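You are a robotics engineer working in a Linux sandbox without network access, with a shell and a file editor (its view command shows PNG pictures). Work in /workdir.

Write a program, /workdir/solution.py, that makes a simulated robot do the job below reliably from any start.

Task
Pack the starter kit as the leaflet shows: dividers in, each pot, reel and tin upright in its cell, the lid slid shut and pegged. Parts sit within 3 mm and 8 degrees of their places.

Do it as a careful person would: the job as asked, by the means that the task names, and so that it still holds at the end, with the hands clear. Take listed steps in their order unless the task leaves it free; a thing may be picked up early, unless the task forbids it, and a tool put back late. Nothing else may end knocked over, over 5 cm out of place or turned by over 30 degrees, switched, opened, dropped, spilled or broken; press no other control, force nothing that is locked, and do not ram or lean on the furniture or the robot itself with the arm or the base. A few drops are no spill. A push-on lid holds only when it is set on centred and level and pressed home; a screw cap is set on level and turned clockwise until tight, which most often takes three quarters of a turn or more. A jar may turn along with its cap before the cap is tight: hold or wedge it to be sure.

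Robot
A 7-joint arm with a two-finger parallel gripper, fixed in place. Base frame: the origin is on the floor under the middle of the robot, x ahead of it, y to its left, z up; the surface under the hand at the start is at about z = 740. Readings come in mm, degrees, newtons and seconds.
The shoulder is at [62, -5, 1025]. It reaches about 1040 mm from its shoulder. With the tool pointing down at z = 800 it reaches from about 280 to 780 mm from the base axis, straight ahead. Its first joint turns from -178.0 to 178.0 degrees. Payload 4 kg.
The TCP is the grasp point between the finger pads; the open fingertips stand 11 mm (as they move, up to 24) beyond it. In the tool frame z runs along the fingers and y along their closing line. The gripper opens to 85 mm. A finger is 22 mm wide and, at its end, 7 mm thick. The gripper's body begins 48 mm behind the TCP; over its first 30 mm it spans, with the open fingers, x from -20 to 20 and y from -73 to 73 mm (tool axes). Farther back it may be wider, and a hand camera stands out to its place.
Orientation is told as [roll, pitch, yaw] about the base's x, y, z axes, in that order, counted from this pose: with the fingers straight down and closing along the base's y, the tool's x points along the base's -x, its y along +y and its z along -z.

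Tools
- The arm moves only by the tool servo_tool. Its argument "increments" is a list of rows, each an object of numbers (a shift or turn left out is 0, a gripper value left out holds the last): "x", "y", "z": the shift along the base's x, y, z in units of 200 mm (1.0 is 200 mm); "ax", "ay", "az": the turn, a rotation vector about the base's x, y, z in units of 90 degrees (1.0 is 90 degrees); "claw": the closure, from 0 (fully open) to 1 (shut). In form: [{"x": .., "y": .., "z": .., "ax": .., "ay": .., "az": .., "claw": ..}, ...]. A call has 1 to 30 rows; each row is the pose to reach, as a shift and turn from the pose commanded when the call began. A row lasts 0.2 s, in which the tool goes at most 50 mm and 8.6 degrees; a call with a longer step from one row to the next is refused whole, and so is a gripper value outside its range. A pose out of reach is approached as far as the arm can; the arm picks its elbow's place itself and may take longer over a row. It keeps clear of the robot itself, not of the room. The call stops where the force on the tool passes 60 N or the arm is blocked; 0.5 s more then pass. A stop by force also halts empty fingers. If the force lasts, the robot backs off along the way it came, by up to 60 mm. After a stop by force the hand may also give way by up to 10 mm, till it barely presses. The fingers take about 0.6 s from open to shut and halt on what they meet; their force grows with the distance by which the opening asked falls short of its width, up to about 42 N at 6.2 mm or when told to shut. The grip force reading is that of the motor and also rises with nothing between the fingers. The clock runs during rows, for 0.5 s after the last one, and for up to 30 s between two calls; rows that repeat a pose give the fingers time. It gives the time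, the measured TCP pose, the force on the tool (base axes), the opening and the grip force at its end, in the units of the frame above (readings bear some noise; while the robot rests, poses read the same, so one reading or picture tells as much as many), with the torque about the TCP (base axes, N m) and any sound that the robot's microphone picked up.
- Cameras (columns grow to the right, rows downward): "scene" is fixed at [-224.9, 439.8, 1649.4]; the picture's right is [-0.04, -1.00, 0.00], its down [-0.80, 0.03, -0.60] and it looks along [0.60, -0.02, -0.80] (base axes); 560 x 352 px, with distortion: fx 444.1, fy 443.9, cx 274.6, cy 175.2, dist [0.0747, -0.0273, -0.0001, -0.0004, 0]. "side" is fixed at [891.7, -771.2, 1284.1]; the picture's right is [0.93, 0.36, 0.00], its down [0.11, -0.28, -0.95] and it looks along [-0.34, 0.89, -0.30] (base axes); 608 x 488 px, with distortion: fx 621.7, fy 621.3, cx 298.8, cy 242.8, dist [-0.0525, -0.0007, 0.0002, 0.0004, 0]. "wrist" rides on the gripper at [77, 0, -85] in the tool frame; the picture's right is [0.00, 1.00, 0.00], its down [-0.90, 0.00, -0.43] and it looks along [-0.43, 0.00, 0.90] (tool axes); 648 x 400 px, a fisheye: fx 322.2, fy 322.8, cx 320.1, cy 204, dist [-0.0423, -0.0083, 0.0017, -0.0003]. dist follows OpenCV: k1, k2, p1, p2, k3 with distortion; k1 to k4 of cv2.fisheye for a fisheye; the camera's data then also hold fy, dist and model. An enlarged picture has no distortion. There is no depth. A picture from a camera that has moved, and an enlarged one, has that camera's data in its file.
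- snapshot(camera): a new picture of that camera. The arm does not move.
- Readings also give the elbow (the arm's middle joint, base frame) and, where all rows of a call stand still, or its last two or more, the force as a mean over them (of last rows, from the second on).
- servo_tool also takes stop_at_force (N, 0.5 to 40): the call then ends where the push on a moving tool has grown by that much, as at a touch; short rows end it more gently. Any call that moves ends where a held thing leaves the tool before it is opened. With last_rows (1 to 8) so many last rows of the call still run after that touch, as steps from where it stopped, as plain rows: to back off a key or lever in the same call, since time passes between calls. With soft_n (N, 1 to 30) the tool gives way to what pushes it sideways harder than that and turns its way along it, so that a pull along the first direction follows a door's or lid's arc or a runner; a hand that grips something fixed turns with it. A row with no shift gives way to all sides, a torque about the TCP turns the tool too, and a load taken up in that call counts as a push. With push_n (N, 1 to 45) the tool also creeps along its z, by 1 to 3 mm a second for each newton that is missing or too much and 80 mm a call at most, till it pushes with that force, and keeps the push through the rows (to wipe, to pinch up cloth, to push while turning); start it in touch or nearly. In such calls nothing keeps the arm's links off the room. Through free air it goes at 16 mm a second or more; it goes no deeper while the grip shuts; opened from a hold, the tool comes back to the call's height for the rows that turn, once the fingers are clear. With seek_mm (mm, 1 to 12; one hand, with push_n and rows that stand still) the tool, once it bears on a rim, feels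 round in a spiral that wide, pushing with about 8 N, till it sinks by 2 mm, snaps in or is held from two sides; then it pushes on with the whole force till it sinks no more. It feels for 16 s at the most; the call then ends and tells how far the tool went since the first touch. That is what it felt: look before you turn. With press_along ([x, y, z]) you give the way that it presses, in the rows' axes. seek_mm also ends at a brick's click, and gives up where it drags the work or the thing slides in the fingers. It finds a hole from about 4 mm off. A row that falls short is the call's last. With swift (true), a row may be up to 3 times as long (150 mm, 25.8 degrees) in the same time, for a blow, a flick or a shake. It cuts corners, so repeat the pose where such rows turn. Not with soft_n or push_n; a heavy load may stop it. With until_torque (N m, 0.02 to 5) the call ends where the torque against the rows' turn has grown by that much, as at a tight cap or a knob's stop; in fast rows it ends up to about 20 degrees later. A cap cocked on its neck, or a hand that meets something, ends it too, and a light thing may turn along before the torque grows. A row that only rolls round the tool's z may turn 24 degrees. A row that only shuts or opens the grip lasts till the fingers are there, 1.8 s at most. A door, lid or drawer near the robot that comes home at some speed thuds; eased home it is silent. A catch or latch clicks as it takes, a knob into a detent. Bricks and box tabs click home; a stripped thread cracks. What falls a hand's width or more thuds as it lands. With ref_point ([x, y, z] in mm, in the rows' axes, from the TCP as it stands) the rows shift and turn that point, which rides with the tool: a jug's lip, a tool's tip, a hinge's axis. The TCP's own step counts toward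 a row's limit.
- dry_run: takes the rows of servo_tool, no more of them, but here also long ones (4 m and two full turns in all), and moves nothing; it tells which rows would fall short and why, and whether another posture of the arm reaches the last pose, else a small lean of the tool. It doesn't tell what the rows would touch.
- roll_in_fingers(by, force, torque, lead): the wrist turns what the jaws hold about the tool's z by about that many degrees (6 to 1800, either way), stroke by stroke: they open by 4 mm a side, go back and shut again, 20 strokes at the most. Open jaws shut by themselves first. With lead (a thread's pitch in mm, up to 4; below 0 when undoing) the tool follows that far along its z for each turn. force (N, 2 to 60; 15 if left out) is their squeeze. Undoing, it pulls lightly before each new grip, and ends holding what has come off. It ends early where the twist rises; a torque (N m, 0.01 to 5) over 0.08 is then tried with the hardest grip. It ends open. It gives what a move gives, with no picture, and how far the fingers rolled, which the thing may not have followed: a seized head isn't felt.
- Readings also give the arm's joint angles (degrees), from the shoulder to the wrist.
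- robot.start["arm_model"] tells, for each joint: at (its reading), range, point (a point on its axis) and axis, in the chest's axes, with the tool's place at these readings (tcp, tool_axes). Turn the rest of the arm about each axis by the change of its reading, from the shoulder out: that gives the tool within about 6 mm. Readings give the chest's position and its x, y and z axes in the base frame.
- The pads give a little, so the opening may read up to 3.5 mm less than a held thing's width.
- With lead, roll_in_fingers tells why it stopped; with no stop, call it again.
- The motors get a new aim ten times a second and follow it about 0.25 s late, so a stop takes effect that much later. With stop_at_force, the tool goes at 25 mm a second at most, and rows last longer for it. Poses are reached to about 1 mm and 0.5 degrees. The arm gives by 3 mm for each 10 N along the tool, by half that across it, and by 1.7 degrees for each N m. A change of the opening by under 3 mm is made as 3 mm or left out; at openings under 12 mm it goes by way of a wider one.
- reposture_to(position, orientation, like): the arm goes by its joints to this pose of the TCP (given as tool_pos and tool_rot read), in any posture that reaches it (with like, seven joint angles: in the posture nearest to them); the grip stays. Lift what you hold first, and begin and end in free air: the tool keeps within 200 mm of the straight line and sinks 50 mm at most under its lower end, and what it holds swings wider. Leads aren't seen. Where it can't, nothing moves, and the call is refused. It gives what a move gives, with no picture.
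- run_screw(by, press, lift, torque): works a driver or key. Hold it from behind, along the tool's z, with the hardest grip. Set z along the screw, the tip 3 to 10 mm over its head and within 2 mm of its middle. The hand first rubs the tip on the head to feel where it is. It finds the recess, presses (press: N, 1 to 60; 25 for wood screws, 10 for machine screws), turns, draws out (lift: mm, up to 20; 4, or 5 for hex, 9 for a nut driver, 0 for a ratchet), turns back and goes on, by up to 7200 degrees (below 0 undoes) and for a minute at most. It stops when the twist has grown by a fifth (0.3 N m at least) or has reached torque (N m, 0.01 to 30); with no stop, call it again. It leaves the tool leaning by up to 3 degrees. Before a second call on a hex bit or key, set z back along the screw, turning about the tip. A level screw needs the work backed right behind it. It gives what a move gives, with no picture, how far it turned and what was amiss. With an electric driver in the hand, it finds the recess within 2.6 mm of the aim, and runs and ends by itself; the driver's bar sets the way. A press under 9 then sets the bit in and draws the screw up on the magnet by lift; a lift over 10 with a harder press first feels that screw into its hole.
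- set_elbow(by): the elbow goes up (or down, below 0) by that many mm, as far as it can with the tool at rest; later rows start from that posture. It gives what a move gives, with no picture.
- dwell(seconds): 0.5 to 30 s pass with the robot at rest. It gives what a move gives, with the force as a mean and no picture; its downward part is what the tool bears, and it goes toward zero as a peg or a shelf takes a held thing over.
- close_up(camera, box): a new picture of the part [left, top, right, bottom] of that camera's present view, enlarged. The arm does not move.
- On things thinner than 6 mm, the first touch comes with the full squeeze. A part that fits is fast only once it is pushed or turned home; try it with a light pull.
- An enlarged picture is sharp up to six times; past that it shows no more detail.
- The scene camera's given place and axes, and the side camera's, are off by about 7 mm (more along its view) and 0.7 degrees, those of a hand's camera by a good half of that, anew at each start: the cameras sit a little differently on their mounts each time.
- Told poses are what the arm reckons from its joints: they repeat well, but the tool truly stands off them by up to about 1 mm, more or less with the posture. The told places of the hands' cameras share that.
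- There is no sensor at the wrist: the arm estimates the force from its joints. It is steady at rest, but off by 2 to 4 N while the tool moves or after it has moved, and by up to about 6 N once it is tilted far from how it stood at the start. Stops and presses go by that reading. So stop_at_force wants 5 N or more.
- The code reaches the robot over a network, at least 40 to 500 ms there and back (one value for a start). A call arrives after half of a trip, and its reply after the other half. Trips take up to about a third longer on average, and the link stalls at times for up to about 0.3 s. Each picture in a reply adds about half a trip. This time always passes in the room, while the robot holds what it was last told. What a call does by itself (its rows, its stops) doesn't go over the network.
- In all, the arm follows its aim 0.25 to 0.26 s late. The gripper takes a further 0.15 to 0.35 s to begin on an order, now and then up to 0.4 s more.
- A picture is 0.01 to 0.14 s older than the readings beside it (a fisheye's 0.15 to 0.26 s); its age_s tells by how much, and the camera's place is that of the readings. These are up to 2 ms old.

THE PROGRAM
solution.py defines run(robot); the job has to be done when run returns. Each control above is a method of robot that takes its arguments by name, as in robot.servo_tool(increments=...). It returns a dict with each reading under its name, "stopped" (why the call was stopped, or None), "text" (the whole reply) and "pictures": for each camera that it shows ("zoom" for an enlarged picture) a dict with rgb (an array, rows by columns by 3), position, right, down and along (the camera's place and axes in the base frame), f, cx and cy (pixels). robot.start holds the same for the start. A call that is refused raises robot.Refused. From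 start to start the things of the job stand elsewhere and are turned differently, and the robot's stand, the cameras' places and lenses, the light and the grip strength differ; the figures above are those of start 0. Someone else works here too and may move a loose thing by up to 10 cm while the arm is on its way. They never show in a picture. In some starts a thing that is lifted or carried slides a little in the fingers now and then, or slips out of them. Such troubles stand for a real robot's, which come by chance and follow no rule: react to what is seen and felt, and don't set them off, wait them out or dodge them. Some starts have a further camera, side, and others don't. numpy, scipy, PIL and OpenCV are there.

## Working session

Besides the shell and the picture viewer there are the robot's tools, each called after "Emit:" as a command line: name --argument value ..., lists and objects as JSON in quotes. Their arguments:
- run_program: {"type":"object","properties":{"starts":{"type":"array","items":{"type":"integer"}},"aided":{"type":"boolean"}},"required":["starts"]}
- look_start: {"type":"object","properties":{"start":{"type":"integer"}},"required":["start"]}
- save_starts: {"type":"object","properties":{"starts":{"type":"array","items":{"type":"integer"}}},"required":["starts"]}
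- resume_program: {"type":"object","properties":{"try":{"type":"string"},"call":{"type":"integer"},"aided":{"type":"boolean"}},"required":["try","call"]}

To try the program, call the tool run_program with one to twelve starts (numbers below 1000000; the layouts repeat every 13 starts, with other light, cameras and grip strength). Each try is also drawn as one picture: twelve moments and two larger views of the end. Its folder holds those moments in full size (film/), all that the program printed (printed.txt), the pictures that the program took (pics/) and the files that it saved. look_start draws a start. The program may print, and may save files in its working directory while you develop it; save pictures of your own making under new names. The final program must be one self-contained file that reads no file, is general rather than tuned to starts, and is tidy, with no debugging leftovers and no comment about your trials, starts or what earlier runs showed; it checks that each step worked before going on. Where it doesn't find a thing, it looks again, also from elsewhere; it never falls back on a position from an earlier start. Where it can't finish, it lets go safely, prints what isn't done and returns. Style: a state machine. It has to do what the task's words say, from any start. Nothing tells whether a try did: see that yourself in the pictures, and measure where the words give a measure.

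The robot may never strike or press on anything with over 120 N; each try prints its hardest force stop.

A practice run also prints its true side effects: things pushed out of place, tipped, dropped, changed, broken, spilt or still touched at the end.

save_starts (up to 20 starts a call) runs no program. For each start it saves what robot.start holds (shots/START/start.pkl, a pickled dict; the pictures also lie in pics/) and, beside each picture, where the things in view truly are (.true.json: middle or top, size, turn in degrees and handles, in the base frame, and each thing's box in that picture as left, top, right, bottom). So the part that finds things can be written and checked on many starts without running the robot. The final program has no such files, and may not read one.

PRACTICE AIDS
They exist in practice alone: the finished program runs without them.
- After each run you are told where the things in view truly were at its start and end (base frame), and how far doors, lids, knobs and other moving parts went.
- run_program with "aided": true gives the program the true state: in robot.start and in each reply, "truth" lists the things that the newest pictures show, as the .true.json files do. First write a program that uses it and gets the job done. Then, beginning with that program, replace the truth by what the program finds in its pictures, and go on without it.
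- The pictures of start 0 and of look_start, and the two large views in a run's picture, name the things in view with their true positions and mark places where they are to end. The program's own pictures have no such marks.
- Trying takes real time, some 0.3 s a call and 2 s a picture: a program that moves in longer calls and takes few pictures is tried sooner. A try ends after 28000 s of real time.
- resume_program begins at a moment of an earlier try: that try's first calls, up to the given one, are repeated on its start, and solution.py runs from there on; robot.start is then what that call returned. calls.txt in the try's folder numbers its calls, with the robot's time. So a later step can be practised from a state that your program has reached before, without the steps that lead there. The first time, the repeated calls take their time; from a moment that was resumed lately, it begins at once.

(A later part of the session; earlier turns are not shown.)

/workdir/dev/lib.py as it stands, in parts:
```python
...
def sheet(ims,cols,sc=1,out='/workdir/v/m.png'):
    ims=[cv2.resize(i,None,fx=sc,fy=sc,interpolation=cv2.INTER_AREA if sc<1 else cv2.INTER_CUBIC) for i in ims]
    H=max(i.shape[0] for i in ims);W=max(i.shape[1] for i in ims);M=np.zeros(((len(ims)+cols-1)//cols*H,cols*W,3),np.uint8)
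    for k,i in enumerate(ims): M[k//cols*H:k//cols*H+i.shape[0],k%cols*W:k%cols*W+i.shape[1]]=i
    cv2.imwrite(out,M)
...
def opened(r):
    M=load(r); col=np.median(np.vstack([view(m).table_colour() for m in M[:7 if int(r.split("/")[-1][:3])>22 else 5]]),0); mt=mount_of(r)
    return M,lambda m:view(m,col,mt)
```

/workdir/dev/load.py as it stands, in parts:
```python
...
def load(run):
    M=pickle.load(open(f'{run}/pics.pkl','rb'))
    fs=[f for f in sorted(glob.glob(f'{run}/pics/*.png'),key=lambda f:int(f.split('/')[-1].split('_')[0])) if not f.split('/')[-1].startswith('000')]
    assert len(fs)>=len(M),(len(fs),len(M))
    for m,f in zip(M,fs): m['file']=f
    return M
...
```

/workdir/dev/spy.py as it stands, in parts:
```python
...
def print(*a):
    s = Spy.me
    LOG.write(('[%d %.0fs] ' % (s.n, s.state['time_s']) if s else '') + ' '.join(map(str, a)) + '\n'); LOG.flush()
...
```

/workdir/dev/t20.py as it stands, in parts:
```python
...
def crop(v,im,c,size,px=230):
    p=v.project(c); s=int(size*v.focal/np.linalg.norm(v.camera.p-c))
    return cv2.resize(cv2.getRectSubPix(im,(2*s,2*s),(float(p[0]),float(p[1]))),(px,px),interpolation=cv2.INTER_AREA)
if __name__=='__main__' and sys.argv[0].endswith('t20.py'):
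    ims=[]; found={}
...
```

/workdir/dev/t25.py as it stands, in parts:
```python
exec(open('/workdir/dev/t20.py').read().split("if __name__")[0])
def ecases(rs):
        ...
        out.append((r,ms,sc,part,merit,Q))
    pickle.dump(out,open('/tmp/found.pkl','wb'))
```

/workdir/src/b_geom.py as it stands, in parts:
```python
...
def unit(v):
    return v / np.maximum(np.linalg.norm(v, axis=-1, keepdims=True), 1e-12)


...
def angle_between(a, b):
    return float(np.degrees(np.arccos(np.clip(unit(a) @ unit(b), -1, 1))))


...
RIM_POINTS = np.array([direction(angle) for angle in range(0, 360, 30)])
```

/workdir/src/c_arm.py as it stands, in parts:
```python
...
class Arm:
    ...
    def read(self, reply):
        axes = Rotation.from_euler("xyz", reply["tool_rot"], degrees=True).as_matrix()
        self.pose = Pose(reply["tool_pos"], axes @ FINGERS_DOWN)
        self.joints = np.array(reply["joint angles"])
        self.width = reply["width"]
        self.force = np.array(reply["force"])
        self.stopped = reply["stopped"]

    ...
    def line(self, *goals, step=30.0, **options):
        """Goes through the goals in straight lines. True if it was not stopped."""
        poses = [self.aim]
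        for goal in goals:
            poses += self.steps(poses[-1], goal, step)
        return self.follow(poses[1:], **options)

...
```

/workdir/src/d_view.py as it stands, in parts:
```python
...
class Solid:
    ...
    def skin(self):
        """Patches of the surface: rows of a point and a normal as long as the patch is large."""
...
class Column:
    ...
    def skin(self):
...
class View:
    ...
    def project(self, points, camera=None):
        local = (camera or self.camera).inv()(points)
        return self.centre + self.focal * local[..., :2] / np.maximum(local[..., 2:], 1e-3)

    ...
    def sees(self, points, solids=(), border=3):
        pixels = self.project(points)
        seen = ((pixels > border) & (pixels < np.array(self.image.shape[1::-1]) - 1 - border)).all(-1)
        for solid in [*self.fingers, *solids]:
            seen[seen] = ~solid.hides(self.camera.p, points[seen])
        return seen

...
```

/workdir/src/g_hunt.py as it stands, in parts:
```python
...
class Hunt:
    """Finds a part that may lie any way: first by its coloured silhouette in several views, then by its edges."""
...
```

```bash
cd /workdir && sed -n 1,380p src/i_job.py
```

```text
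# ---------------------------------------------------------------- the job

def stages(start, move, count):
    return [start.nudged(share * np.array(move)) for share in np.linspace(0, 1, count)]


LID_WAY = bulk_balls(Lid.bulk, level((230, 0, Box.LEDGE)))
PATIENCE = 9


class Job:
    """The state machine. Each state is a method that does one step, checks it and returns the next state."""

    def __init__(self, robot):
        self.robot, self.scene = robot, Scene()
        self.hand = Hand(robot, self.scene)
        self.arm = self.hand.arm
        camera = robot.start["pictures"]["scene"]
        self.middle = camera["position"] + camera["along"] * (TABLE - camera["position"][2]) / camera["along"][2]
        self.facing = self.arm.azimuth(self.middle)
        self.part = self.views = None
        self.surveyed = self.rack_seen = self.box_placed = False
        self.visits = collections.Counter()

    def run(self, state):
        while state is not None:
            print('==', state.__name__, self.part and self.part.name); checkpoint(self, state)  #D
            self.visits[state, self.part] += 1
            if self.visits[state, self.part] > PATIENCE and state != self.choose:
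                state = self.give_up
            try:
                state = state()
            except (Trouble, self.robot.Refused) as trouble:
                print(f"Trouble: {trouble}.")
                state = self.recover

    # ---- beginning, trouble and end

    def begin(self):
        self.arm.unwind()
        self.hand.travel(self.hand.high_over(self.arm.azimuth(self.arm.pose.p)), opening=0, height=1000)
        return self.survey

    def recover(self):
        """Gets the hand empty and clear; then everything is looked at anew."""
        self.surveyed = False
        self.hand.withdraw()
        if self.part is not None and self.visits[self.recover, self.part] > 1:
            self.part.doubt()
        return self.survey if self.hand.held is None else self.put_aside

    def give_up(self):
        """Lowers what is held till it stands on something, lets go and rises."""
        try:
            if self.hand.held is not None:
                self.arm.line(self.arm.aim.at_height(TABLE + 25), step=5, stop_at_force=6)
                self.hand.release(8)
            self.hand.withdraw()
        except (Trouble, self.robot.Refused) as trouble:
            print(f"The hand could not be drawn back: {trouble}.")
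        print("Not done: " + ", ".join(part.name for part in self.scene.parts if not part.packed) + ".")

    def finish(self):
        self.hand.withdraw()
        print("The kit is packed, shut and pegged.")

    # ---- looking

    def survey(self):
        scene = self.scene
        self.views = self.sweep()
        survey = Survey(scene, self.views, self.middle, self.arm.shoulder)
        if not self.hand.mount.any():
            before = scene.box
            self.calibrate()
            if np.linalg.norm(scene.box.p - before.p) > 12:
                return self.survey
            for view in self.views:
                view.correct(self.hand.mount)
        survey.find_parts()
        self.surveyed, self.rack_seen, self.box_placed = True, False, False
        return self.choose

    def sweep(self):
        """Wide views of the whole table, from other places each time."""
        arm, hand = self.arm, self.hand
        side = 1 if arm.azimuth(arm.pose.p) < self.facing else -1
        facing = self.facing + (-7, 0, 7)[self.visits[self.survey, self.part] % 3]
        views = []
        for aside, tilt in ((-46, 22), (-23, 22), (-14, 2), (0, 22), (14, 2), (23, 22), (46, 22)):
            hand.travel(hand.high_over(facing + side * aside, tilt), opening=0, height=1000)
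            views.append(hand.picture(WIDE))
        if hand.table_colour is None:
            hand.table_colour = np.median(np.vstack([view.table_colour() for view in views]), 0)
            for view in views:
                view.balance(hand.table_colour)
        return views

    def calibrate(self):
        """Finds how the camera sits on the hand, from the box seen from several sides."""
        hand, scene = self.hand, self.scene
        views = []
        facing = self.arm.azimuth(scene.box.p) - 180
        for turned, x, y, z in ((0, 0, 0, 190), (-100, 50, 0, 150), (-50, -70, 20, 130),
                                (40, 70, -20, 130), (100, -50, 0, 150), (100, 60, 0, 120)):
            options = [(abs(more) / 5 + back / 10, [Pose(scene.box((x, y, z)) + back * direction(facing),
                                                         hand_axes(facing + turned + more))])
                       for more in (0, -20, 20, -40, 40) for back in (0, 30, 60, 100)]
            (pose,), = hand.choose("look at the box", options, 0, want=25, least=12)
            hand.travel(pose)
            views.append(hand.picture())
        mounts = np.zeros((len(ENDS), 6))
        fits = [fit(Box, scene.box @ end, views, flat(10, 5), reach=14, mount=mount) for end, mount in zip(ENDS, mounts)]
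        (pose, _), mount = max(zip(fits, mounts), key=lambda found: found[0][1])
        for view in views:
            view.correct(mount)
        shares = [fit(Box, pose, [view], flat(0), reach=0.5)[1] for view in views]
        print('calib', mount, np.round(shares, 2).tolist(), err(pose, 'kit box'))  #D
        if min(shares) < 0.2 or np.mean(shares) < 0.5:
            raise Trouble("the box was not where it had been seen")
        hand.mount = mount
        scene.move_box(pose)

    def detour(self, pose):
        """The shift that brings the camera over the inside of the box."""
        eye, inside = self.scene.box.inv()(pose(CAMERA.p)), np.array([100, 35, np.inf])
        return self.scene.box.R @ (eye.clip(-inside, inside) - eye)

    def look_into_box(self, near):
        """Takes a picture from over the inside of the box, near this pose, and measures the box anew."""
        hand = self.hand
        options = hand.rank([(0, [near.shifted(self.detour(near))])], self.arm.width)
        if options:
            hand.travel(options[0][1][0], height=min(CRUISE, near.p[2]))
            view = hand.picture()
        else:
            view = hand.look_at(self.scene.box(self.part.home.p * [0.8, 0.5, 0] + 45 * Z), 190)
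        self.measure_box(view)
        return view

    def measure_box(self, view, play=flat(10, 3), least=0.5):
        held = [] if self.hand.held is None else self.hand.held.shape.solids
        solids = [solid.placed(self.arm.pose @ self.hand.grip) for solid in held]
        pose, share = locate(Box, self.scene.box, [view], play, solids)
        if self.hand.held: print('held', held_error(self.hand))  #D
        print('box', '%.2f' % share, (self.scene.box.inv() @ pose).p[:2], round(wrap(pose.yaw - self.scene.box.yaw), 2), err(pose, 'kit box'))  #D
        if share < least:
            raise Trouble("the box was not where it had been seen")
        self.scene.move_box(pose)

    def measure(self, part, view, play, shapes=None, solids=(), least=0.38):
        """Finds the part in the view, near where it was last seen. Returns the share of its edges that show."""
        pose, share = max((locate(shape, part.pose, [view], play, solids) for shape in shapes or [part.shape]),
                          key=lambda found: found[1])
        print('measure', part.name, '%.2f' % share, (part.pose.inv() @ pose).p, err(pose, part.name))  #D
        if share < least:
            raise Trouble(f"the {part.name} was not where it had been seen")
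        part.pose = pose
        return share

    def free_spots(self, near, room):
        """Places on the table with this much room round them, as (cost, place), the best first."""
        spots = np.array([self.arm.around(radius, azimuth, TABLE) for radius in range(380, 680, 25)
                          for azimuth in self.facing + np.arange(-50, 50, 3)])
        gaps = self.scene.room(spots, [self.part])
        costs = np.linalg.norm(spots - near, axis=1) / 100 + np.maximum(0, 2 * room - gaps) / 15
        return [(costs[index], spots[index]) for index in np.argsort(costs) if gaps[index] > room]

    # ---- the order of the work

    def choose(self):
        """Parts that may have fallen come first, then those astray in the box, then the leaflet's order."""
        scene = self.scene
        waiting = [part for part in scene.parts if not part.packed]
        if not waiting:
            return self.finish
        if not self.surveyed:
            return self.survey
        self.part = part = min(waiting, key=lambda part: (not part.in_doubt, not (part.pose and scene.in_box(part.centre))))
        Spy.me.tag = part.name  #D
        if not self.rack_seen and waiting[0] in scene.dividers:
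            return self.look_into_rack
        if part.in_doubt or part.pose is None:
            return self.examine
        if not self.box_placed and not scene.lid.packed:
            return self.make_room
        return self.next_step()

    def next_step(self):
        """What to do with the part, by where and how it lies."""
        scene, part, shape = self.scene, self.part, self.part.shape
        if part.pose.R[2, 2] < 0.99:
            return self.lift
        seat = (scene.box @ part.home).inv() @ part.pose
        x, y, z = np.abs(seat.p)
        grounded = abs(part.pose.p[2] - scene.ground(part.centre)) < 4
        if isinstance(shape, Divider):
            if x < 6 and y < 4 and z < 25 and abs(seat.R[0, 0]) > 0.995:
                return self.seat_divider
            return self.lift if scene.in_box(part.centre) else self.pick_divider
        if isinstance(shape, Pot) and grounded:
            return self.check_pot if max(x, y) < 9 and scene.divided() else self.pick_pot
        if isinstance(shape, Lid):
            if x < 215 and y < 3 and z < 3 and seat.R[0, 0] > 0.995:
                return self.check_lid
            return self.inspect if grounded and self.knob_options() else self.lift
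        return self.press_peg if isinstance(shape, Peg) and max(x, y) < 4 else self.lift

    # ---- parts that lie the wrong way, or in the wrong place

    def whereabouts(self, hints):
        yield from (hint for hint in hints if hint is not None)
        for pose in Hunt(self.scene, self.part, self.views).guesses(self.middle, 1200, 8)[::2]:
            yield pose(self.part.shape.centre)

    def examine(self):
        """Looks from four sides wherever the part may be, to find out where and how it lies."""
        hand, scene, part = self.hand, self.scene, self.part
        hints, searched = [part.lost_at, part.pose and part.centre], []
        for place in self.whereabouts(hints):
            place = np.r_[place[:2], TABLE + 20]
            if any(np.linalg.norm(place - other) < 70 for other in searched):
                continue
            searched.append(place)
            facing = self.arm.azimuth(place) - 180
            Spy.me.tag = 'examine ' + part.name  #D
            views = [hand.look_at(place, 250, 0, tilt, facing + turned, WIDE)
                     for turned, tilt in ((0, 30), (-110, 0), (0, -10), (110, 0))]
            box, share = locate(Box, scene.box, views, flat(4, 2))
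            if share > 0.45 and np.linalg.norm(box.p - place) < 170:
                scene.move_box(box)
            Spy.me.tag = part.name; checkpoint(self, self.examine, place)  #D
            merit, pose = Hunt(scene, part, views).find(place)
            print('examined', place, 'merit %.2f' % merit, posed(part, pose))  #D
            if merit > 0.75:
                part.pose, part.lost_at = pose, None
                part.in_doubt = np.linalg.norm((part.centre - place)[:2]) > 110
                return self.choose
        raise Trouble(f"the {part.name} was not found")

    def grasps(self, pose):
        """The ways to take the part if it lies at this pose, as (cost, hand poses, grip), the best first."""
        scene, part = self.scene, self.part
        centre = pose(part.shape.centre)
        floor = scene.ground(centre) + 0.5
        if part in scene.pots and scene.in_box(centre) and scene.divided():
            floor += Divider.HEIGHT
        options = collections.defaultdict(list)
        for grip in part.shape.grips():
            planned = pose @ grip.gives @ grip.pose
            if slant(planned) < np.inf:
                grasp = tips_above(planned, grip.width, floor)
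                rise = grasp.p[2] - planned.p[2]
                if rise <= grip.rise:
                    options[grip.opening].append((grip.cost + slant(grasp) + rise / 4, [grasp @ Pose(-30 * Z), grasp], grip))
        ranked = [option for opening, group in options.items()
                  for option in self.hand.rank(group, opening, but=[part], least=0.3)]
        return sorted(ranked, key=lambda option: option[0])

    def lift(self):
        """Takes the part however it lies, to put it down in a better way."""
        hand, part, shape = self.hand, self.part, self.part.shape
        play = level_play(shape, part.pose, 12, 20 if isinstance(shape, Round) else 4)
        in_the_open = play is not None and not self.scene.in_box(part.centre)
        shapes = [shape.over_wood()] if isinstance(shape, Divider) else None
        if in_the_open:
            self.measure(part, hand.look_at(part.centre, shape.distance), play, shapes)
        options = self.grasps(part.pose)
        if not options:
            return self.nudge
        cost, (hover, grasp), grip = options[0]
        print('lift %.1f' % cost, 'lean %.0f' % angle_between(grasp.R[:, 2], -Z), grip.width, grip.opening, grip.pose.p, grip.pose.R[:, 2].round(1).tolist())  #D
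        hand.travel(hover, opening=grip.opening)
        pose = part.pose
        if in_the_open:
            self.measure(part, hand.picture(), play / 4, shapes, least=0.2)
        part.pose = pose @ grip.gives
        hand.take(part, grasp, grip.width)
        hand.rise(20)
        from_above = hand.grip.R[2, 2] < -0.5
        part.in_doubt = from_above and isinstance(shape, Pot)
        return self.insert_peg if from_above and isinstance(shape, Peg) else self.put_aside

    def put_aside(self):
        """Sets the held part down on a free place nearby, as near to the right way up as the grip allows."""
        hand, scene, part, shape = self.hand, self.scene, self.part, self.part.shape
        near, width = part.centre * [1, 1, 0] + TABLE * Z, self.arm.width
        options = []
        for rest in shape.rests():
            cost = rest.cost + slant(hand.holding_at(rest.pose))
            if cost == np.inf:
                continue
            foot = footprint(shape.bulk, rest.pose)
            spots, under = self.free_spots(near, np.abs(foot[:, :2]).max(0).min() + 15)[:80], []
            if lowest(shape, rest.pose) > 20:
                under = [pot for pot in scene.loose_pots() if pot.pose.R[2, 2] > 0.99]
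                spots = [(np.linalg.norm(pot.pose.p - near) / 100, pot.pose.p) for pot in under]
            places = [(cost + more, Pose(spot) @ spin) for more, spot in spots for spin in spins(20)]
            gaps = scene.room(np.array([place(foot) for _, place in places]).reshape(-1, len(foot), 3), [part, *under])
            for (total, place), gap in zip(places, gaps.min(1)):
                if gap > 10:
                    pose = tips_above(hand.holding_at(place @ rest.pose).raised(-0.5), width, TABLE + 1)
                    options.append((total + max(0, 30 - gap) / 5, [pose, place @ rest.then if rest.then else pose], place @ rest.pose))
        (pose, _), rest = hand.choose(f"put the {part.name} down", options, width + 16, want=12)
        print('aside', rest.p, rest.R[2].round(1).tolist(), 'lean %.0f' % angle_between(pose.R[:, 2], -Z))  #D
        hand.set_down(pose, 12)
        part.pose, part.lost_at = rest, None
        part.in_doubt |= level_play(shape, rest, 0, 0) is None
        return self.choose

    def nudge(self):
        """Drags the part with the fingertips to where they can get round it."""
        hand, scene, part, shape = self.hand, self.scene, self.part, self.part.shape
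        balls, bodies = bulk_balls(shape.bulk), scene.obstacles([part])
        least = min(0, clearance([part.pose], balls, bodies)[0]) - 1
        heights = part.centre + np.outer(np.arange(110), Z)
        top = heights[np.argmax(np.min([body.distance(heights) for body in bodies_of([part])], 0) > 0)]
        for length, angle in itertools.product((4, 8, 12, 20, 30), range(0, 360, 45)):
            shift = length * direction(scene.box.yaw + angle)
            moved = part.pose.shifted(shift)
            if clearance([moved], balls, bodies)[0] > least and self.grasps(moved):
                drag = shift * (2.2 if isinstance(shape, Round) else 1.3)
                tips = [pinch(top, scene.box.yaw + yaw, tilt, 0, 0) for yaw in range(0, 360, 30) for tilt in (0, 20)]
                options = hand.rank([(slant(tip), [tip, tip.shifted(drag)]) for tip in tips], 0, but=[part], least=0.3)
                if options:
                    break
        else:
            raise Trouble(f"no room or reach to take the {part.name}")
        tip = options[0][1][0]
        print('nudge', shift, top)  #D
        hand.travel(tip.raised(15), opening=0)
        hand.feel(tip.raised(-6), force=6, step=2)
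        hand.go(self.arm.aim.raised(-1.5), self.arm.aim.raised(-1.5).shifted(drag), step=3)
        hand.rise(30)
        part.doubt()
        return self.choose

    # ---- dividers

    def look_into_rack(self):
        scene = self.scene
        self.rack_seen = True
        if scene.rack is None:
            return self.choose
        view = self.hand.look_at(scene.rack(20 * Z), 240)
        pose, share = locate(Rack, scene.rack, [view], flat(7, 3))
        if share < 0.3:
            raise Trouble("the rack was not where it had been seen")
        scene.rack = pose
        slots = [pose @ slot for slot in Rack.slots]
        for part in sorted(scene.dividers, key=lambda part: (not part.shape.notches, part.in_doubt)):
            if not part.packed:
                poses = [locate(part.shape, slot, [view], np.array([14, 1.5, 0, 0, 0, 1.5]))[0] for slot in slots]
                shares = [brown_share(part.shape, pose, [view]) for pose in poses]
                print('rack', '%.2f' % share, part.name, np.round(shares, 2).tolist())  #D
                if max(shares) > 0.75:
                    part.pose, part.in_doubt = poses[np.argmax(shares)], False
                    slots.pop(np.argmax(shares))
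        return self.choose

    def pick_divider(self):
        hand, part = self.hand, self.part
        grip = pinch((0 if part.shape.notches else 15, 0, 9.5), 180, 0, 4, 0)
        options = [(0, [(part.pose @ end @ grip).raised(45), part.pose @ end @ grip], end) for end in ENDS]
        options = hand.rank(options, 18, but=[part])
        if not options:
            return self.lift
        _, (hover, _), end = options[0]
        hand.travel(hover, opening=18)
        self.measure(part, hand.picture(), flat(7, 3))
        part.pose = part.pose @ end
        hand.go((part.pose @ grip).raised(28))
        hand.take(part, part.pose @ grip, 4)
        hand.rise(20)
        return self.insert_divider

    def insert_divider(self):
        """One end goes in first and finds its wall; then the divider levels out and slides down its slots."""
```

```bash
cd /workdir && sed -n 381,740p src/i_job.py
```

```text
        hand, scene, part = self.hand, self.scene, self.part
        half = part.shape.length / 2
        wall = (Box.LEDGE if part.shape.notches else Box.RIM) - Box.FLOOR
        pitch = np.degrees(6.5 / half)

        def at(way, shift, height, lean=0.0, aside=0.0):
            """The hand's pose with the divider's leading corner shifted along its slot, at this height."""
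            corner = Pose((half + shift, aside, height), turn(lean * Y)) @ Pose((-half, 0, 0))
            return hand.holding_at(scene.box @ part.home @ way @ corner)

        options = [(0, [at(end, 0, 75), at(end, -4, wall + 9, pitch), at(end, 0, 0)], end) for end in ENDS]
        (hover, _), end = hand.choose("reach into the box", options, 16, but=scene.dividers, least=-3)
        self.look_into_box(hover)
        hand.travel(at(end, -4, wall + 9, pitch), height=hover.p[2] - 5)
        if hand.feel(at(end, -4, wall - 4, pitch), force=6, step=3):
            raise Trouble("the divider met the rim of the box")
        hand.go(at(end, 1.0, wall - 4, pitch), at(end, 1.4, wall - 4), step=1.6)
        print(' level', ((scene.box @ part.home @ end).inv() @ self.arm.pose @ hand.grip).p, self.arm.force)  #D
        height = wall - 4
        for aside in (0, 1.2, -1.2, 2.2, -2.2):
            hand.feel(at(end, 0.2, height + 1.5, 0, aside), at(end, 0.2, height - 3, 0, aside),
                      at(end, 0.2, -1.5), force=9, step=3)
            height = (self.arm.pose @ hand.grip).p[2] - TABLE - Box.FLOOR
            print(' down', aside, ((scene.box @ part.home @ end).inv() @ self.arm.pose @ hand.grip).p, self.arm.force)  #D
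            if height < 7:
                break
        if height > 25:
            raise Trouble("the divider did not enter its slots")
        hand.release(11)
        hand.rise(45)
        return self.seat_divider

    def seat_divider(self):
        """Feels whether the divider's upper edge is at its height; if not, presses its ends down in turn."""
        hand, part = self.hand, self.part
        part.pose = self.scene.box @ part.home

        def press(x, force):
            options = [(0, [part.pose @ pinch((x, 0, Divider.HEIGHT), yaw, 0, 0, 0)]) for yaw in (0, 180)]
            (pose,), = hand.choose("press the divider home", options, 0, but=self.scene.dividers)
            return hand.press(pose, force, 30)

        for force in (14, 20, 28, None):
            height = press(27, 8)
            if abs(height) < 2.5:
                part.packed, part.in_doubt = True, False
                print('result', inbox(part))  #D
                return self.choose
            if height < 0 or force is None:
                raise Trouble("the divider is not in its slots")
            for side in (-1, 1):
                press(side * (part.shape.length / 2 - 20), force)

    # ---- pots, reels and the tin

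    def pot_grips(self, in_box):
        """Ways to hold the pot by its upper end, as (cost, hand pose in the pot's frame), the plainest first."""
        for tilt, offset in itertools.product((0, 10, -10, 20, 30, 40), (0, 4, -4, 7, -7)):
            grip = pinch((self.part.shape.height - 10 + abs(tilt) / 12) * Z, 0, tilt, 38, 4, offset)
            yield abs(tilt) / 8 + abs(offset) / 6, tips_above(grip, 38, Divider.HEIGHT + 1.5 if in_box else 2)

    def cell_options(self, grip):
        """Hand poses that put the pot into its cell, keeping the fingertips above the dividers."""
        home, top = self.scene.box @ self.part.home, TABLE + Box.FLOOR + Divider.HEIGHT + 1.5
        poses = [tips_above(home @ spin @ grip, 38, top) for spin in spins(5)]
        options = [(np.linalg.norm(self.detour(pose)) / 50, [pose]) for pose in poses]
        return self.hand.rank(options, 41, but=[self.part, *self.scene.dividers], want=2.5, least=0.4)

    def pick_pot(self):
        hand, scene, part = self.hand, self.scene, self.part
        in_box = scene.in_box(part.pose.p)
        opening, want, least = (42, 2.5, -0.3) if in_box else (54, 6, 1.5)
        plans = []
        for cost, grip in self.pot_grips(in_box):
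            if all(best > cost + 2 for best, _ in plans):
                options = [(cost, [part.pose @ spin @ grip]) for spin in spins(5 if in_box else 15)]
                for cost, (grasp,) in hand.rank(options, opening, but=[part, *scene.dividers], want=want, least=least)[:1]:
                    cells = self.cell_options(grip)
                    plans.append((cost + (cells[0][0] if cells else 20), grasp))
        if not plans:
            return self.lift
        print('plan', round(min(plans, key=lambda plan: plan[0])[0], 1), 'tilt %.0f' % angle_between(min(plans, key=lambda plan: plan[0])[1].R[:, 2], -Z))  #D
        grip = part.pose.inv() @ min(plans, key=lambda plan: plan[0])[1]
        hand.travel(hand.lifted(part.pose @ grip, (part.pose @ grip).p[2] + 50), opening=opening)
        view = hand.picture()
        if in_box:
            self.measure(part, view, flat(5), part.shape.tops)
        else:
            self.measure(part, view, flat(10))
        twins = [other for other in scene.pots if other.shape.colour == part.shape.colour and not other.packed]
        print('top', '%.2f' % amount([view], part.shape.colour, part.pose(part.shape.height * Z + 13 * RIM_POINTS)), '%.2f' % hole_depth([view], part.pose(40 * Z)))  #D
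        if len(twins) > 1 and (hole_depth([view], part.pose(40 * Z)) > 0.5) != part.shape.is_reel:
            twins[0].pose, twins[1].pose = twins[1].pose, twins[0].pose
            return self.choose
        hand.go(hand.lifted(part.pose @ grip, (part.pose @ grip).p[2] + (32 if in_box else 22)))
        hand.take(part, part.pose @ grip, 38)
        return self.place_pot

    def place_pot(self):
        hand, scene, part = self.hand, self.scene, self.part
        grip = hand.grip.inv()
        cells = self.cell_options(level((0, 0, 0), 90 - heading(grip.R[:, 1])) @ grip)
        if not cells or not scene.divided():
            return self.put_aside
        cost, (pose,) = cells[0]
        print('cell', round(cost, 1))  #D
        place = scene.box.inv() @ pose
        self.look_into_box(hand.lifted(pose, CRUISE))
        hand.travel((scene.box @ place).raised(36), height=CRUISE - 5)
        hand.feel(scene.box @ place, force=7, step=5)
        print(' down', ((scene.box @ place).inv() @ self.arm.pose).p, self.arm.force, self.arm.stopped)  #D
        if self.arm.pose.p[2] > pose.p[2] + 9:
            raise Trouble(f"the {part.name} met something on the way into its cell")
        hand.release(3.8)
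        hand.rise(30)
        return self.check_pot

    def miss(self, part, view):
        """How far from the middle of its cell the pot stands in the view."""
        scene = self.scene
        part.pose = scene.box @ part.home
        share = self.measure(part, view, flat(7), part.shape.tops, scene.walls(), least=0.45)
        colour = part.shape.colour.replace("white", "grey")
        top = part.pose(part.shape.height * Z + 14 * RIM_POINTS)
        if share < 0.7 and amount([view], colour, top, scene.walls()) < 0.3:
            raise Trouble(f"the top of the {part.name} was not seen in its cell")
        print('result', inbox(part), 'seen', (scene.box.inv()(part.pose.p) - part.home.p)[:2], 'colour %.2f' % amount([view], colour, part.pose(part.shape.height * Z + 14 * RIM_POINTS), scene.walls()))  #D
        return np.linalg.norm(part.pose.p - scene.box(part.home.p))

    def check_pot(self):
        part = self.part
        miss = self.miss(part, self.look_into_box(self.hand.lifted(self.arm.aim, CRUISE)))
        if miss > min(1.8 + 0.25 * self.visits[self.shift_pot, part], 2.8):
            return self.shift_pot
        part.packed, part.in_doubt = True, False
        return self.choose

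    def shift_pot(self):
        """Takes the pot where it stands in its cell and slides it to the middle."""
        hand, scene, part = self.hand, self.scene, self.part
        way = scene.box(part.home.p) - part.pose.p
        options = [(cost, [part.pose @ spin @ grip, (part.pose @ spin @ grip).shifted(way)])
                   for cost, grip in self.pot_grips(True) for spin in spins(10)]
        (grasp, _), = hand.choose(f"shift the {part.name}", options, 42, but=[part, *scene.dividers], want=2.5, least=-0.5)
        hand.travel(grasp.raised(30), opening=42)
        hand.take(part, grasp, 38)
        hand.go(self.arm.aim.shifted(way), step=2)
        hand.release(3.8)
        hand.rise(30)
        return self.check_pot

    def inspect(self):
        """Before the lid goes on, every pot is looked at once more."""
        scene = self.scene
        view = self.hand.look_at(scene.box(45 * Z), 210)
        self.measure_box(view)
        for part in scene.pots:
            self.part, part.packed = part, False
            if self.miss(part, view) > 2.3 and not self.visits[self.shift_pot, part]:
                return self.check_pot
            part.packed = True
        self.part = scene.lid
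        return self.pick_lid

    # ---- the lid

    def slide_options(self, box):
        """The ways to hold the lid's knob in which the hand can slide it into a box at this pose."""
        way = [box @ level((x, 0, Box.LEDGE + height)) for x, height in ((225, 30), (225, 0), (115, 0), (0, 0))]
        return [(0, [pose @ end @ Lid.KNOB for pose in way], end) for end in ENDS]

    def will_do(self, box, gap):
        """Could a box at this pose be packed and shut, with this much to spare?"""
        scene, gone = self.scene, [Box, *self.scene.parts[:-1]]
        slides = self.hand.rank(self.slide_options(box), 30, but=gone, least=gap)
        return (any(max(map(self.arm.strain, poses)) < 2.6 - gap / 20 for _, poses, _ in slides)
                and max(self.arm.radius(box(part.home.p)) for part in scene.pots) < 735 - 2 * gap
                and scene.table.holds(box([(x, y, 0) for x in (-100, 100) for y in (-40, 40)]))
                and clearance([box], LID_WAY, scene.obstacles(gone))[0] > gap)

    def box_moves(self):
        """Ways to drag the box to a better place, as (cost, move, grip on its wall, pots in the way)."""
        scene = self.scene
        loose = scene.loose_pots()
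        foot = footprint([Box.OUTSIDE])

        def gaps(boxes):
            points = np.vstack([box(foot) for box in boxes])
            return np.array([scene.table.margin(points).min(), scene.gap(points, [Box, *loose]).min()])

        least = np.minimum(10, gaps([scene.box]) - 2)
        grips = [pinch((along, side * 56.5, 50), yaw, 0, 9, 0)
                 for along in (-6, 45, -60) for side in (1, -1) for yaw in (0, 180)]
        shifts, best = range(-150, 151, 25), np.inf
        for cost, move in sorted((np.hypot(x, y) / 2 + abs(twist), (x, y, 0, 0, 0, twist))
                                 for x in shifts for y in shifts for twist in range(-120, 121, 10)):
            path = stages(scene.box, move, 9)
            if cost > best:
                return
            if self.will_do(path[-1], 25) and (gaps(path[-1:]) > 8).all() and (gaps(path) > least).all():
                options = [(abs(grip.p[0]) / 30, [box @ grip for box in path], grip) for grip in grips]
                options = self.hand.rank(options, 24, but=[Box], least=8)
                if options:
                    in_way = [pot for pot in loose if min(Box.OUTSIDE.placed(box).distance(pot.centre) for box in path) < 32]
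                    best = min(best, cost + 60 * len(in_way))
                    yield cost + 60 * len(in_way), move, options[0][2], in_way

    def make_room(self):
        """Turns and shifts the box by its wall, if it could not be packed and shut as it stands."""
        hand, scene, arm = self.hand, self.scene, self.arm
        scene.reserved = []
        moves = [] if self.will_do(scene.box, 10) else list(self.box_moves())
        if not moves:
            self.box_placed = True
            return self.choose
        _, move, grip, in_way = min(moves, key=lambda move: move[0])
        print('turn box', move, grip.p, [pot.name for pot in in_way])  #D
        if in_way:
            scene.reserved = [Box.OUTSIDE.placed(box) for box in stages(scene.box, move, 9)]
            self.part = in_way[0]
            return self.next_step()
        self.measure_box(hand.look_at(scene.box(50 * Z), 230))
        hand.travel((scene.box @ grip).raised(20), opening=22)
        if hand.feel(scene.box @ grip):
            raise Trouble("met something on the way down to the box's wall")
        arm.open_to(0)
        if not 6 < arm.width < 11:
            raise Trouble("the fingers did not close on the box's wall")
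        path = stages(scene.box, move, 3 + int(np.hypot(*move[:2]) / 6 + abs(move[5]) / 2))
        hand.must(arm.follow([box @ grip for box in path]))
        scene.move_box(path[-1])
        arm.open_to(20)
        hand.rise(30)
        self.measure_box(hand.look_at(scene.box(50 * Z), 230), flat(14, 8))
        return self.choose

    def knob_options(self):
        ends = [end for _, _, end in self.hand.rank(self.slide_options(self.scene.box), 30, but=[Box, self.part])]
        return self.hand.rank([(end.R[0, 0] < 0, [self.part.pose @ end @ Lid.KNOB], end) for end in ends],
                              30, but=[self.part], want=4)

    def pick_lid(self):
        hand, part = self.hand, self.part
        options = self.knob_options()
        if not options:
            return self.lift
        grip = options[0][2] @ Lid.KNOB
        hand.travel(hand.lifted(part.pose @ grip, CRUISE), opening=30)
        self.measure(part, hand.picture(), flat(10, 5))
        hand.go((part.pose @ grip).raised(25))
        hand.take(part, part.pose @ grip, 14)
        return self.slide_lid

    def slide_lid(self):
        """One edge of the nose goes between the walls first and finds its wall; then the lid levels and slides."""
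        hand, scene, part = self.hand, self.scene, self.part
        start = 104 - Lid.NOSE

        def at(x, shift=0.0, height=0.0, roll=0.0):
            """The hand's pose with the lid's leading edge shifted towards its wall, this high over the ledge."""
            leading = Pose((x, side * (Lid.HALF_WIDTH + shift), Box.LEDGE + height), turn(-side * roll * X))
            return hand.holding_at(scene.box @ leading @ Pose(-side * Lid.HALF_WIDTH * Y))

        def rep(tag): q = scene.box.inv() @ self.arm.pose @ hand.grip; print('  ', tag, q.p, turn_vector(q.R), scene.box.R.T @ self.arm.force)  #D
        side = min((1, -1), key=lambda side: abs(self.arm.radius(scene.box((start, 32 * side, 0))) - 520))
        self.look_into_box(at(150, 0, 45))
        hand.travel(at(start, -3, 30), height=CRUISE - 20)
        for height in (0, 0.8, -0.8):
            hand.go(at(start, -3, 30), at(start, -3, 24, 6))
            hand.measure_grip(np.array([4, 0.3, 4, 0.3, 8, 0.3]))
            hand.go(at(start, -3, 19, 6))
            if hand.feel(at(start, -3, 5, 6), force=6, step=3):
                raise Trouble("the lid met the rim of the box")
            hand.go(at(start, 1.2, 5, 6), at(start, 1.5, 5), at(start, 0.2, 3), at(start, 0, height - 0.3), step=1.6)
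            hand.feel(at(start - 25, 0, height), force=8, step=3)
            rep('entered')  #D
            if not self.arm.misses(at(start - 25), 3.5, 1.5):
                break
            hand.go(at(start + 3, 0, height), at(start + 3, 0, 20), step=3)
        else:
            raise Trouble("the lid did not enter its grooves")
        hand.feel(at(135, 0, 0.3), force=12, step=5)
        try:
            self.measure_box(hand.picture(WIDE), flat(12, 2), least=0.3)
        except Trouble:
            hand.go(at(start + 6, 0, 0.3), step=5)
            raise
        hand.feel(at(part.home.p[0] - 3, 0, 0.3), force=12, step=5)
        rep('shut')  #D
        hand.release(14)
        hand.rise(30)
        return self.check_lid

    def check_lid(self):
        hand, scene, part = self.hand, self.scene, self.part
        out = np.clip(scene.box.inv()(part.pose.p)[0], 0, 230)
        view = hand.look_at(scene.box((50 + out / 4, 0, 56)), 190 + out / 3)
        self.measure_box(view)
        part.pose = scene.box @ level((out, 0, Box.LEDGE))
        self.measure(part, view, np.array([12, 0.5, 0, 0, 0, 0]), solids=scene.walls())
        print('result', inbox(part), 'seen', scene.box.inv()(part.pose.p))  #D
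        if scene.box.inv()(part.pose.p)[0] > part.home.p[0] + 0.8:
            return self.push_lid
        part.packed, part.in_doubt = True, False
        return self.choose

    def push_lid(self):
        """Takes the lid that is in its grooves by the knob and slides it on."""
        hand, scene, part = self.hand, self.scene, self.part
        options = [(0, [pose @ end @ Lid.KNOB for pose in (part.pose, scene.box @ part.home)]) for end in ENDS]
        (grasp, shut), = hand.choose("slide the lid on", options, 30, but=[part])
        hand.travel(grasp.raised(25), opening=30)
        hand.take(part, grasp, 14)
        hand.feel(shut.shifted(-4 * scene.box.R[:, 0]), force=12 + 3 * self.visits[self.push_lid, part], step=5)
        hand.release(14)
        hand.rise(30)
        return self.check_lid

    # ---- the peg

    def insert_peg(self):
        hand, scene, part = self.hand, self.scene, self.part
        options = [(0, [hand.holding_at(scene.box @ part.home.raised(9) @ spin)], spin) for spin in spins(10)]
        _, spin = hand.choose("put the peg in", options, 26, but=[scene.lid], want=6, least=0.5)

        def at(height):
            """The hand's pose with the peg's tip this high over the lid."""
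            return hand.holding_at(scene.box @ part.home.raised(18 + height) @ spin)

        self.measure_box(hand.look_at(scene.box((70, 0, 56)), 190))
        hand.travel(at(12))
        def rep(tag): q = scene.box.inv() @ self.arm.pose @ hand.grip; print('  ', tag, q.p, 'tilt %.1f' % angle_between(q.R[:, 2], Z), scene.box.R.T @ self.arm.force, Spy.me.state['moment'], self.arm.stopped)  #D
        if hand.feel(at(-8.5), force=6, step=2):
            rep('met')  #D
            self.arm.follow([self.arm.aim] * 2, push_n=9, seek_mm=4, press_along=[0, 0, -1])
            self.arm.aim = self.arm.pose
            print(Spy.me.last['text'])  #D
            hand.check_hold()
        rep('in')  #D
        if self.arm.pose.p[2] > at(-5.5).p[2]:
            raise Trouble("the peg did not find its hole")
        hand.release(10)
        hand.rise(35)
        part.pose = scene.box @ part.home
        return self.press_peg

    def press_peg(self):
        hand, scene, part = self.hand, self.scene, self.part
        top = (scene.box @ part.home)(Peg.height * Z)
        options = [(0, [pinch(top, yaw, 0, 0, 0)]) for yaw in range(0, 360, 30)]
        (pose,), = hand.choose("press the peg home", options, 0, but=[part])
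        if not -2 < hand.press(pose, 15, 20) < 3:
            raise Trouble("the peg is not home")
        part.packed = True
        return self.choose


def run(robot):
    job = Job(robot)
    job.run(job.begin)
```

```bash
cd /workdir && cat > dev/t26.py <<'E'
exec(open('/workdir/dev/t20.py').read().split("if __name__")[0])
F=pickle.load(open('/tmp/found.pkl','rb')); OP={}
def rough(views, skin, solids):
    out=[]
    for view in views:
        points = skin[:, :3]
        points = points[((unit(view.camera.p - points) * unit(skin[:, 3:])).sum(1) > 0.5) & view.sees(points, solids)]
        grey = np.log(view.image.mean(2) + 20)
        detail = cv2.blur(np.abs(cv2.GaussianBlur(grey, (0, 0), 0.8) - cv2.GaussianBlur(grey, (0, 0), 2)), (3, 3))
        out += list(detail[tuple(view.project(points).round().astype(int).T[::-1])] / np.median(detail))
    return np.array(out)
ims=[]
for r,ms,sc,part,merit,Q in F:
    if not isinstance(part.shape,Pot): continue
    if r not in OP: OP[r]=opened(r)
    V=[OP[r][1](m) for m in ms]; shape=part.shape
    ts=[t for t in ms[-1]['truth'] if part.name.split()[0] in t['name']]; t=min(ts,key=lambda t:np.linalg.norm(Q(shape.centre)-t['centre']))
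    h=Hunt(sc,part,V)
    def at(spec,pose):
        marks = np.array([[*radius * out + z * Z, *(out if side else Z*(1 if z>20 else -1))] for out in RIM_POINTS for radius, z, side in spec])
        v=rough(V, np.c_[pose(marks[:, :3]), marks[:, 3:] @ pose.R.T], h.solids)
        return '%4d %.2f'%(len(v),v.mean() if len(v) else 0)
    H=shape.height
    print(len(ims)//2,r[-2:],'%-10s'%part.name,'m %.2f'%merit,'tilt %3.0f true %3d'%(angle_between(Q.R[:,2],Z),t['tilt']),'| top',at([(6,H,0),(12,H,0)],Q),'| cap',at([(19,H-7,1),(19,H-5,1)],Q),'| low',at([(19,7,1),(19,5,1)],Q),'| bot',at([(6,0,0),(12,0,0)],Q),'| mid',at([(19,17,1),(19,22,1)],Q))
    for k in (0,1):
        im=crop(V[k],np.clip(255*(V[k].raw[:,:,::-1]/255.*1.3)**0.8,0,255).astype(np.uint8),Q(shape.centre),34,130)
        p=V[k].project(np.array([Q(shape.centre),Q(H*Z)])); d=unit(np.r_[p[1]-p[0],0])[:2]*20
        cv2.line(im,(105,105),(int(105+d[0]),int(105+d[1])),(0,255,255),2); cv2.circle(im,(105,105),3,(0,0,255),-1)
        cv2.putText(im,'%d'%(len(ims)//2),(2,12),0,.45,(255,255,255)); ims.append(im)
sheet(ims,10)
E
python dev/t26.py
```

```text
0 67 green pot  m 1.26 tilt 180 true   0 | top    0 0.00 | cap    0 0.00 | low    4 3.41 | bot   96 1.60 | mid    0 0.00
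1 67 white reel m 1.44 tilt   0 true   0 | top   94 2.17 | cap    0 0.00 | low    0 0.00 | bot    0 0.00 | mid    0 0.00
2 67 pink pot   m 0.96 tilt  90 true  90 | top    0 0.00 | cap   22 2.75 | low   27 9.42 | bot    0 0.00 | mid   25 8.76
3 67 purple pot m 0.92 tilt  90 true  90 | top    0 0.00 | cap   32 2.66 | low   32 7.58 | bot    0 0.00 | mid   32 8.70
4 67 blue reel  m 1.06 tilt  90 true  90 | top    0 0.00 | cap   28 6.84 | low   30 7.47 | bot    0 0.00 | mid   28 3.32
5 70 white reel m 1.30 tilt   0 true   0 | top   96 4.78 | cap    0 0.00 | low    0 0.00 | bot    0 0.00 | mid    0 0.00
6 70 clasp tin  m 0.92 tilt  90 true  90 | top    0 0.00 | cap   28 5.19 | low   25 5.82 | bot    0 0.00 | mid   27 6.19
7 70 yellow pot m 1.14 tilt   0 true   0 | top   80 0.56 | cap    0 0.00 | low    0 0.00 | bot    0 0.00 | mid    0 0.00
8 70 purple pot m 1.36 tilt   0 true   0 | top   96 0.93 | cap    0 0.00 | low    0 0.00 | bot    0 0.00 | mid    0 0.00
9 70 blue reel  m 1.22 tilt  90 true  90 | top    0 0.00 | cap   28 9.27 | low   28 6.51 | bot    0 0.00 | mid   28 3.44
10 70 red pot    m 0.83 tilt  90 true  90 | top    0 0.00 | cap   24 4.77 | low   22 12.34 | bot    0 0.00 | mid   22 3.98
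11 75 green pot  m 1.22 tilt 180 true   0 | top    0 0.00 | cap    0 0.00 | low    0 0.00 | bot   96 1.39 | mid    0 0.00
12 75 pink pot   m 1.16 tilt  90 true  90 | top    0 0.00 | cap   28 2.66 | low   28 13.31 | bot    0 0.00 | mid   28 12.98
13 75 red pot    m 1.14 tilt   0 true   0 | top   96 1.00 | cap    0 0.00 | low    0 0.00 | bot    0 0.00 | mid    0 0.00
14 75 yellow pot m 1.20 tilt   0 true   0 | top   96 0.63 | cap    0 0.00 | low    0 0.00 | bot    0 0.00 | mid    0 0.00
15 75 blue reel  m 1.25 tilt   0 true   0 | top   96 5.24 | cap    0 0.00 | low    0 0.00 | bot    0 0.00 | mid    0 0.00
16 77 purple pot m 1.34 tilt 180 true   0 | top    0 0.00 | cap    0 0.00 | low    0 0.00 | bot   96 1.29 | mid    0 0.00
17 77 purple pot m 1.13 tilt  90 true  90 | top    0 0.00 | cap   32 2.62 | low   32 8.17 | bot    0 0.00 | mid   32 7.81
18 77 purple pot m 1.24 tilt 180 true   0 | top    0 0.00 | cap    0 0.00 | low    0 0.00 | bot   96 1.61 | mid    0 0.00
19 77 purple pot m 1.06 tilt  90 true 180 | top    0 0.00 | cap    0 0.00 | low    0 0.00 | bot    0 0.00 | mid    0 0.00
20 77 purple pot m 0.39 tilt  90 true 180 | top    0 0.00 | cap   20 1.20 | low   22 4.41 | bot    0 0.00 | mid   22 4.06
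21 77 purple pot m 0.93 tilt  90 true 180 | top    0 0.00 | cap    0 0.00 | low    0 0.00 | bot    0 0.00 | mid    3 33.54
22 77 purple pot m 0.52 tilt  90 true 180 | top    0 0.00 | cap   20 3.70 | low   20 3.70 | bot    0 0.00 | mid   22 3.86
23 77 purple pot m 1.08 tilt 180 true 180 | top    0 0.00 | cap    0 0.00 | low    2 23.37 | bot    0 0.00 | mid    1 51.51
24 77 purple pot m 0.47 tilt  90 true 180 | top    0 0.00 | cap   32 2.62 | low   32 5.45 | bot    0 0.00 | mid   32 4.06
25 77 purple pot m 0.93 tilt  90 true 180 | top    0 0.00 | cap    0 0.00 | low    0 0.00 | bot    0 0.00 | mid    3 33.34
26 77 purple pot m 0.37 tilt  90 true 180 | top    0 0.00 | cap   20 1.65 | low   20 9.64 | bot    0 0.00 | mid   20 1.73
27 77 purple pot m 0.87 tilt 180 true 180 | top    0 0.00 | cap    0 0.00 | low    0 0.00 | bot    8 19.32 | mid    0 0.00
28 77 purple pot m 0.38 tilt  90 true 180 | top    3 3.51 | cap   30 3.40 | low   26 4.63 | bot    0 0.00 | mid   30 3.59
29 77 purple pot m 0.93 tilt  90 true 180 | top    0 0.00 | cap    0 0.00 | low    0 0.00 | bot    0 0.00 | mid    3 18.07
30 90 purple pot m 1.33 tilt 180 true   0 | top    0 0.00 | cap    0 0.00 | low    0 0.00 | bot   96 1.08 | mid    0 0.00
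31 90 purple pot m 1.05 tilt  90 true 180 | top    0 0.00 | cap    0 0.00 | low    2 93.77 | bot    0 0.00 | mid    2 64.57
32 90 purple pot m 0.36 tilt  90 true 180 | top    0 0.00 | cap   20 2.09 | low   20 4.40 | bot    0 0.00 | mid   21 4.65
33 90 purple pot m 1.08 tilt  90 true 180 | top    0 0.00 | cap    0 0.00 | low    4 35.20 | bot    3 45.54 | mid    4 8.67
34 90 purple pot m 0.32 tilt  90 true 180 | top    0 0.00 | cap   26 4.88 | low   26 10.95 | bot    0 0.00 | mid   26 8.13
35 90 purple pot m 1.03 tilt  90 true 180 | top    0 0.00 | cap    0 0.00 | low    4 32.39 | bot    3 44.11 | mid    3 8.97
36 90 purple pot m 0.34 tilt  90 true 180 | top    0 0.00 | cap   26 5.13 | low   25 5.88 | bot    0 0.00 | mid   26 2.52
37 90 purple pot m 1.08 tilt  90 true 180 | top    0 0.00 | cap    0 0.00 | low    4 38.58 | bot    3 46.38 | mid    3 11.95
38 90 purple pot m 0.30 tilt  90 true 180 | top    0 0.00 | cap   26 2.11 | low   26 9.02 | bot    0 0.00 | mid   26 3.04
39 90 purple pot m 1.08 tilt  90 true 180 | top    0 0.00 | cap    0 0.00 | low    4 31.17 | bot    3 46.54 | mid    3 9.52
40 90 purple pot m 0.29 tilt  90 true 180 | top    0 0.00 | cap   26 5.29 | low   25 6.26 | bot    0 0.00 | mid   26 3.49
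41 90 purple pot m 1.08 tilt  90 true 180 | top    0 0.00 | cap    0 0.00 | low    4 36.13 | bot    3 49.76 | mid    4 10.46
42 90 purple pot m 0.33 tilt  90 true 180 | top    0 0.00 | cap   26 2.64 | low   26 3.93 | bot   14 10.59 | mid   26 10.38
43 90 purple pot m 1.08 tilt  90 true 180 | top    0 0.00 | cap    0 0.00 | low    4 31.65 | bot    3 41.57 | mid    3 8.76
44 90 purple pot m 0.30 tilt  90 true 180 | top    0 0.00 | cap   26 5.08 | low   26 11.11 | bot    0 0.00 | mid   26 9.68
45 90 purple pot m 1.03 tilt  90 true 180 | top    0 0.00 | cap    0 0.00 | low    4 29.98 | bot    3 41.32 | mid    3 9.17
```

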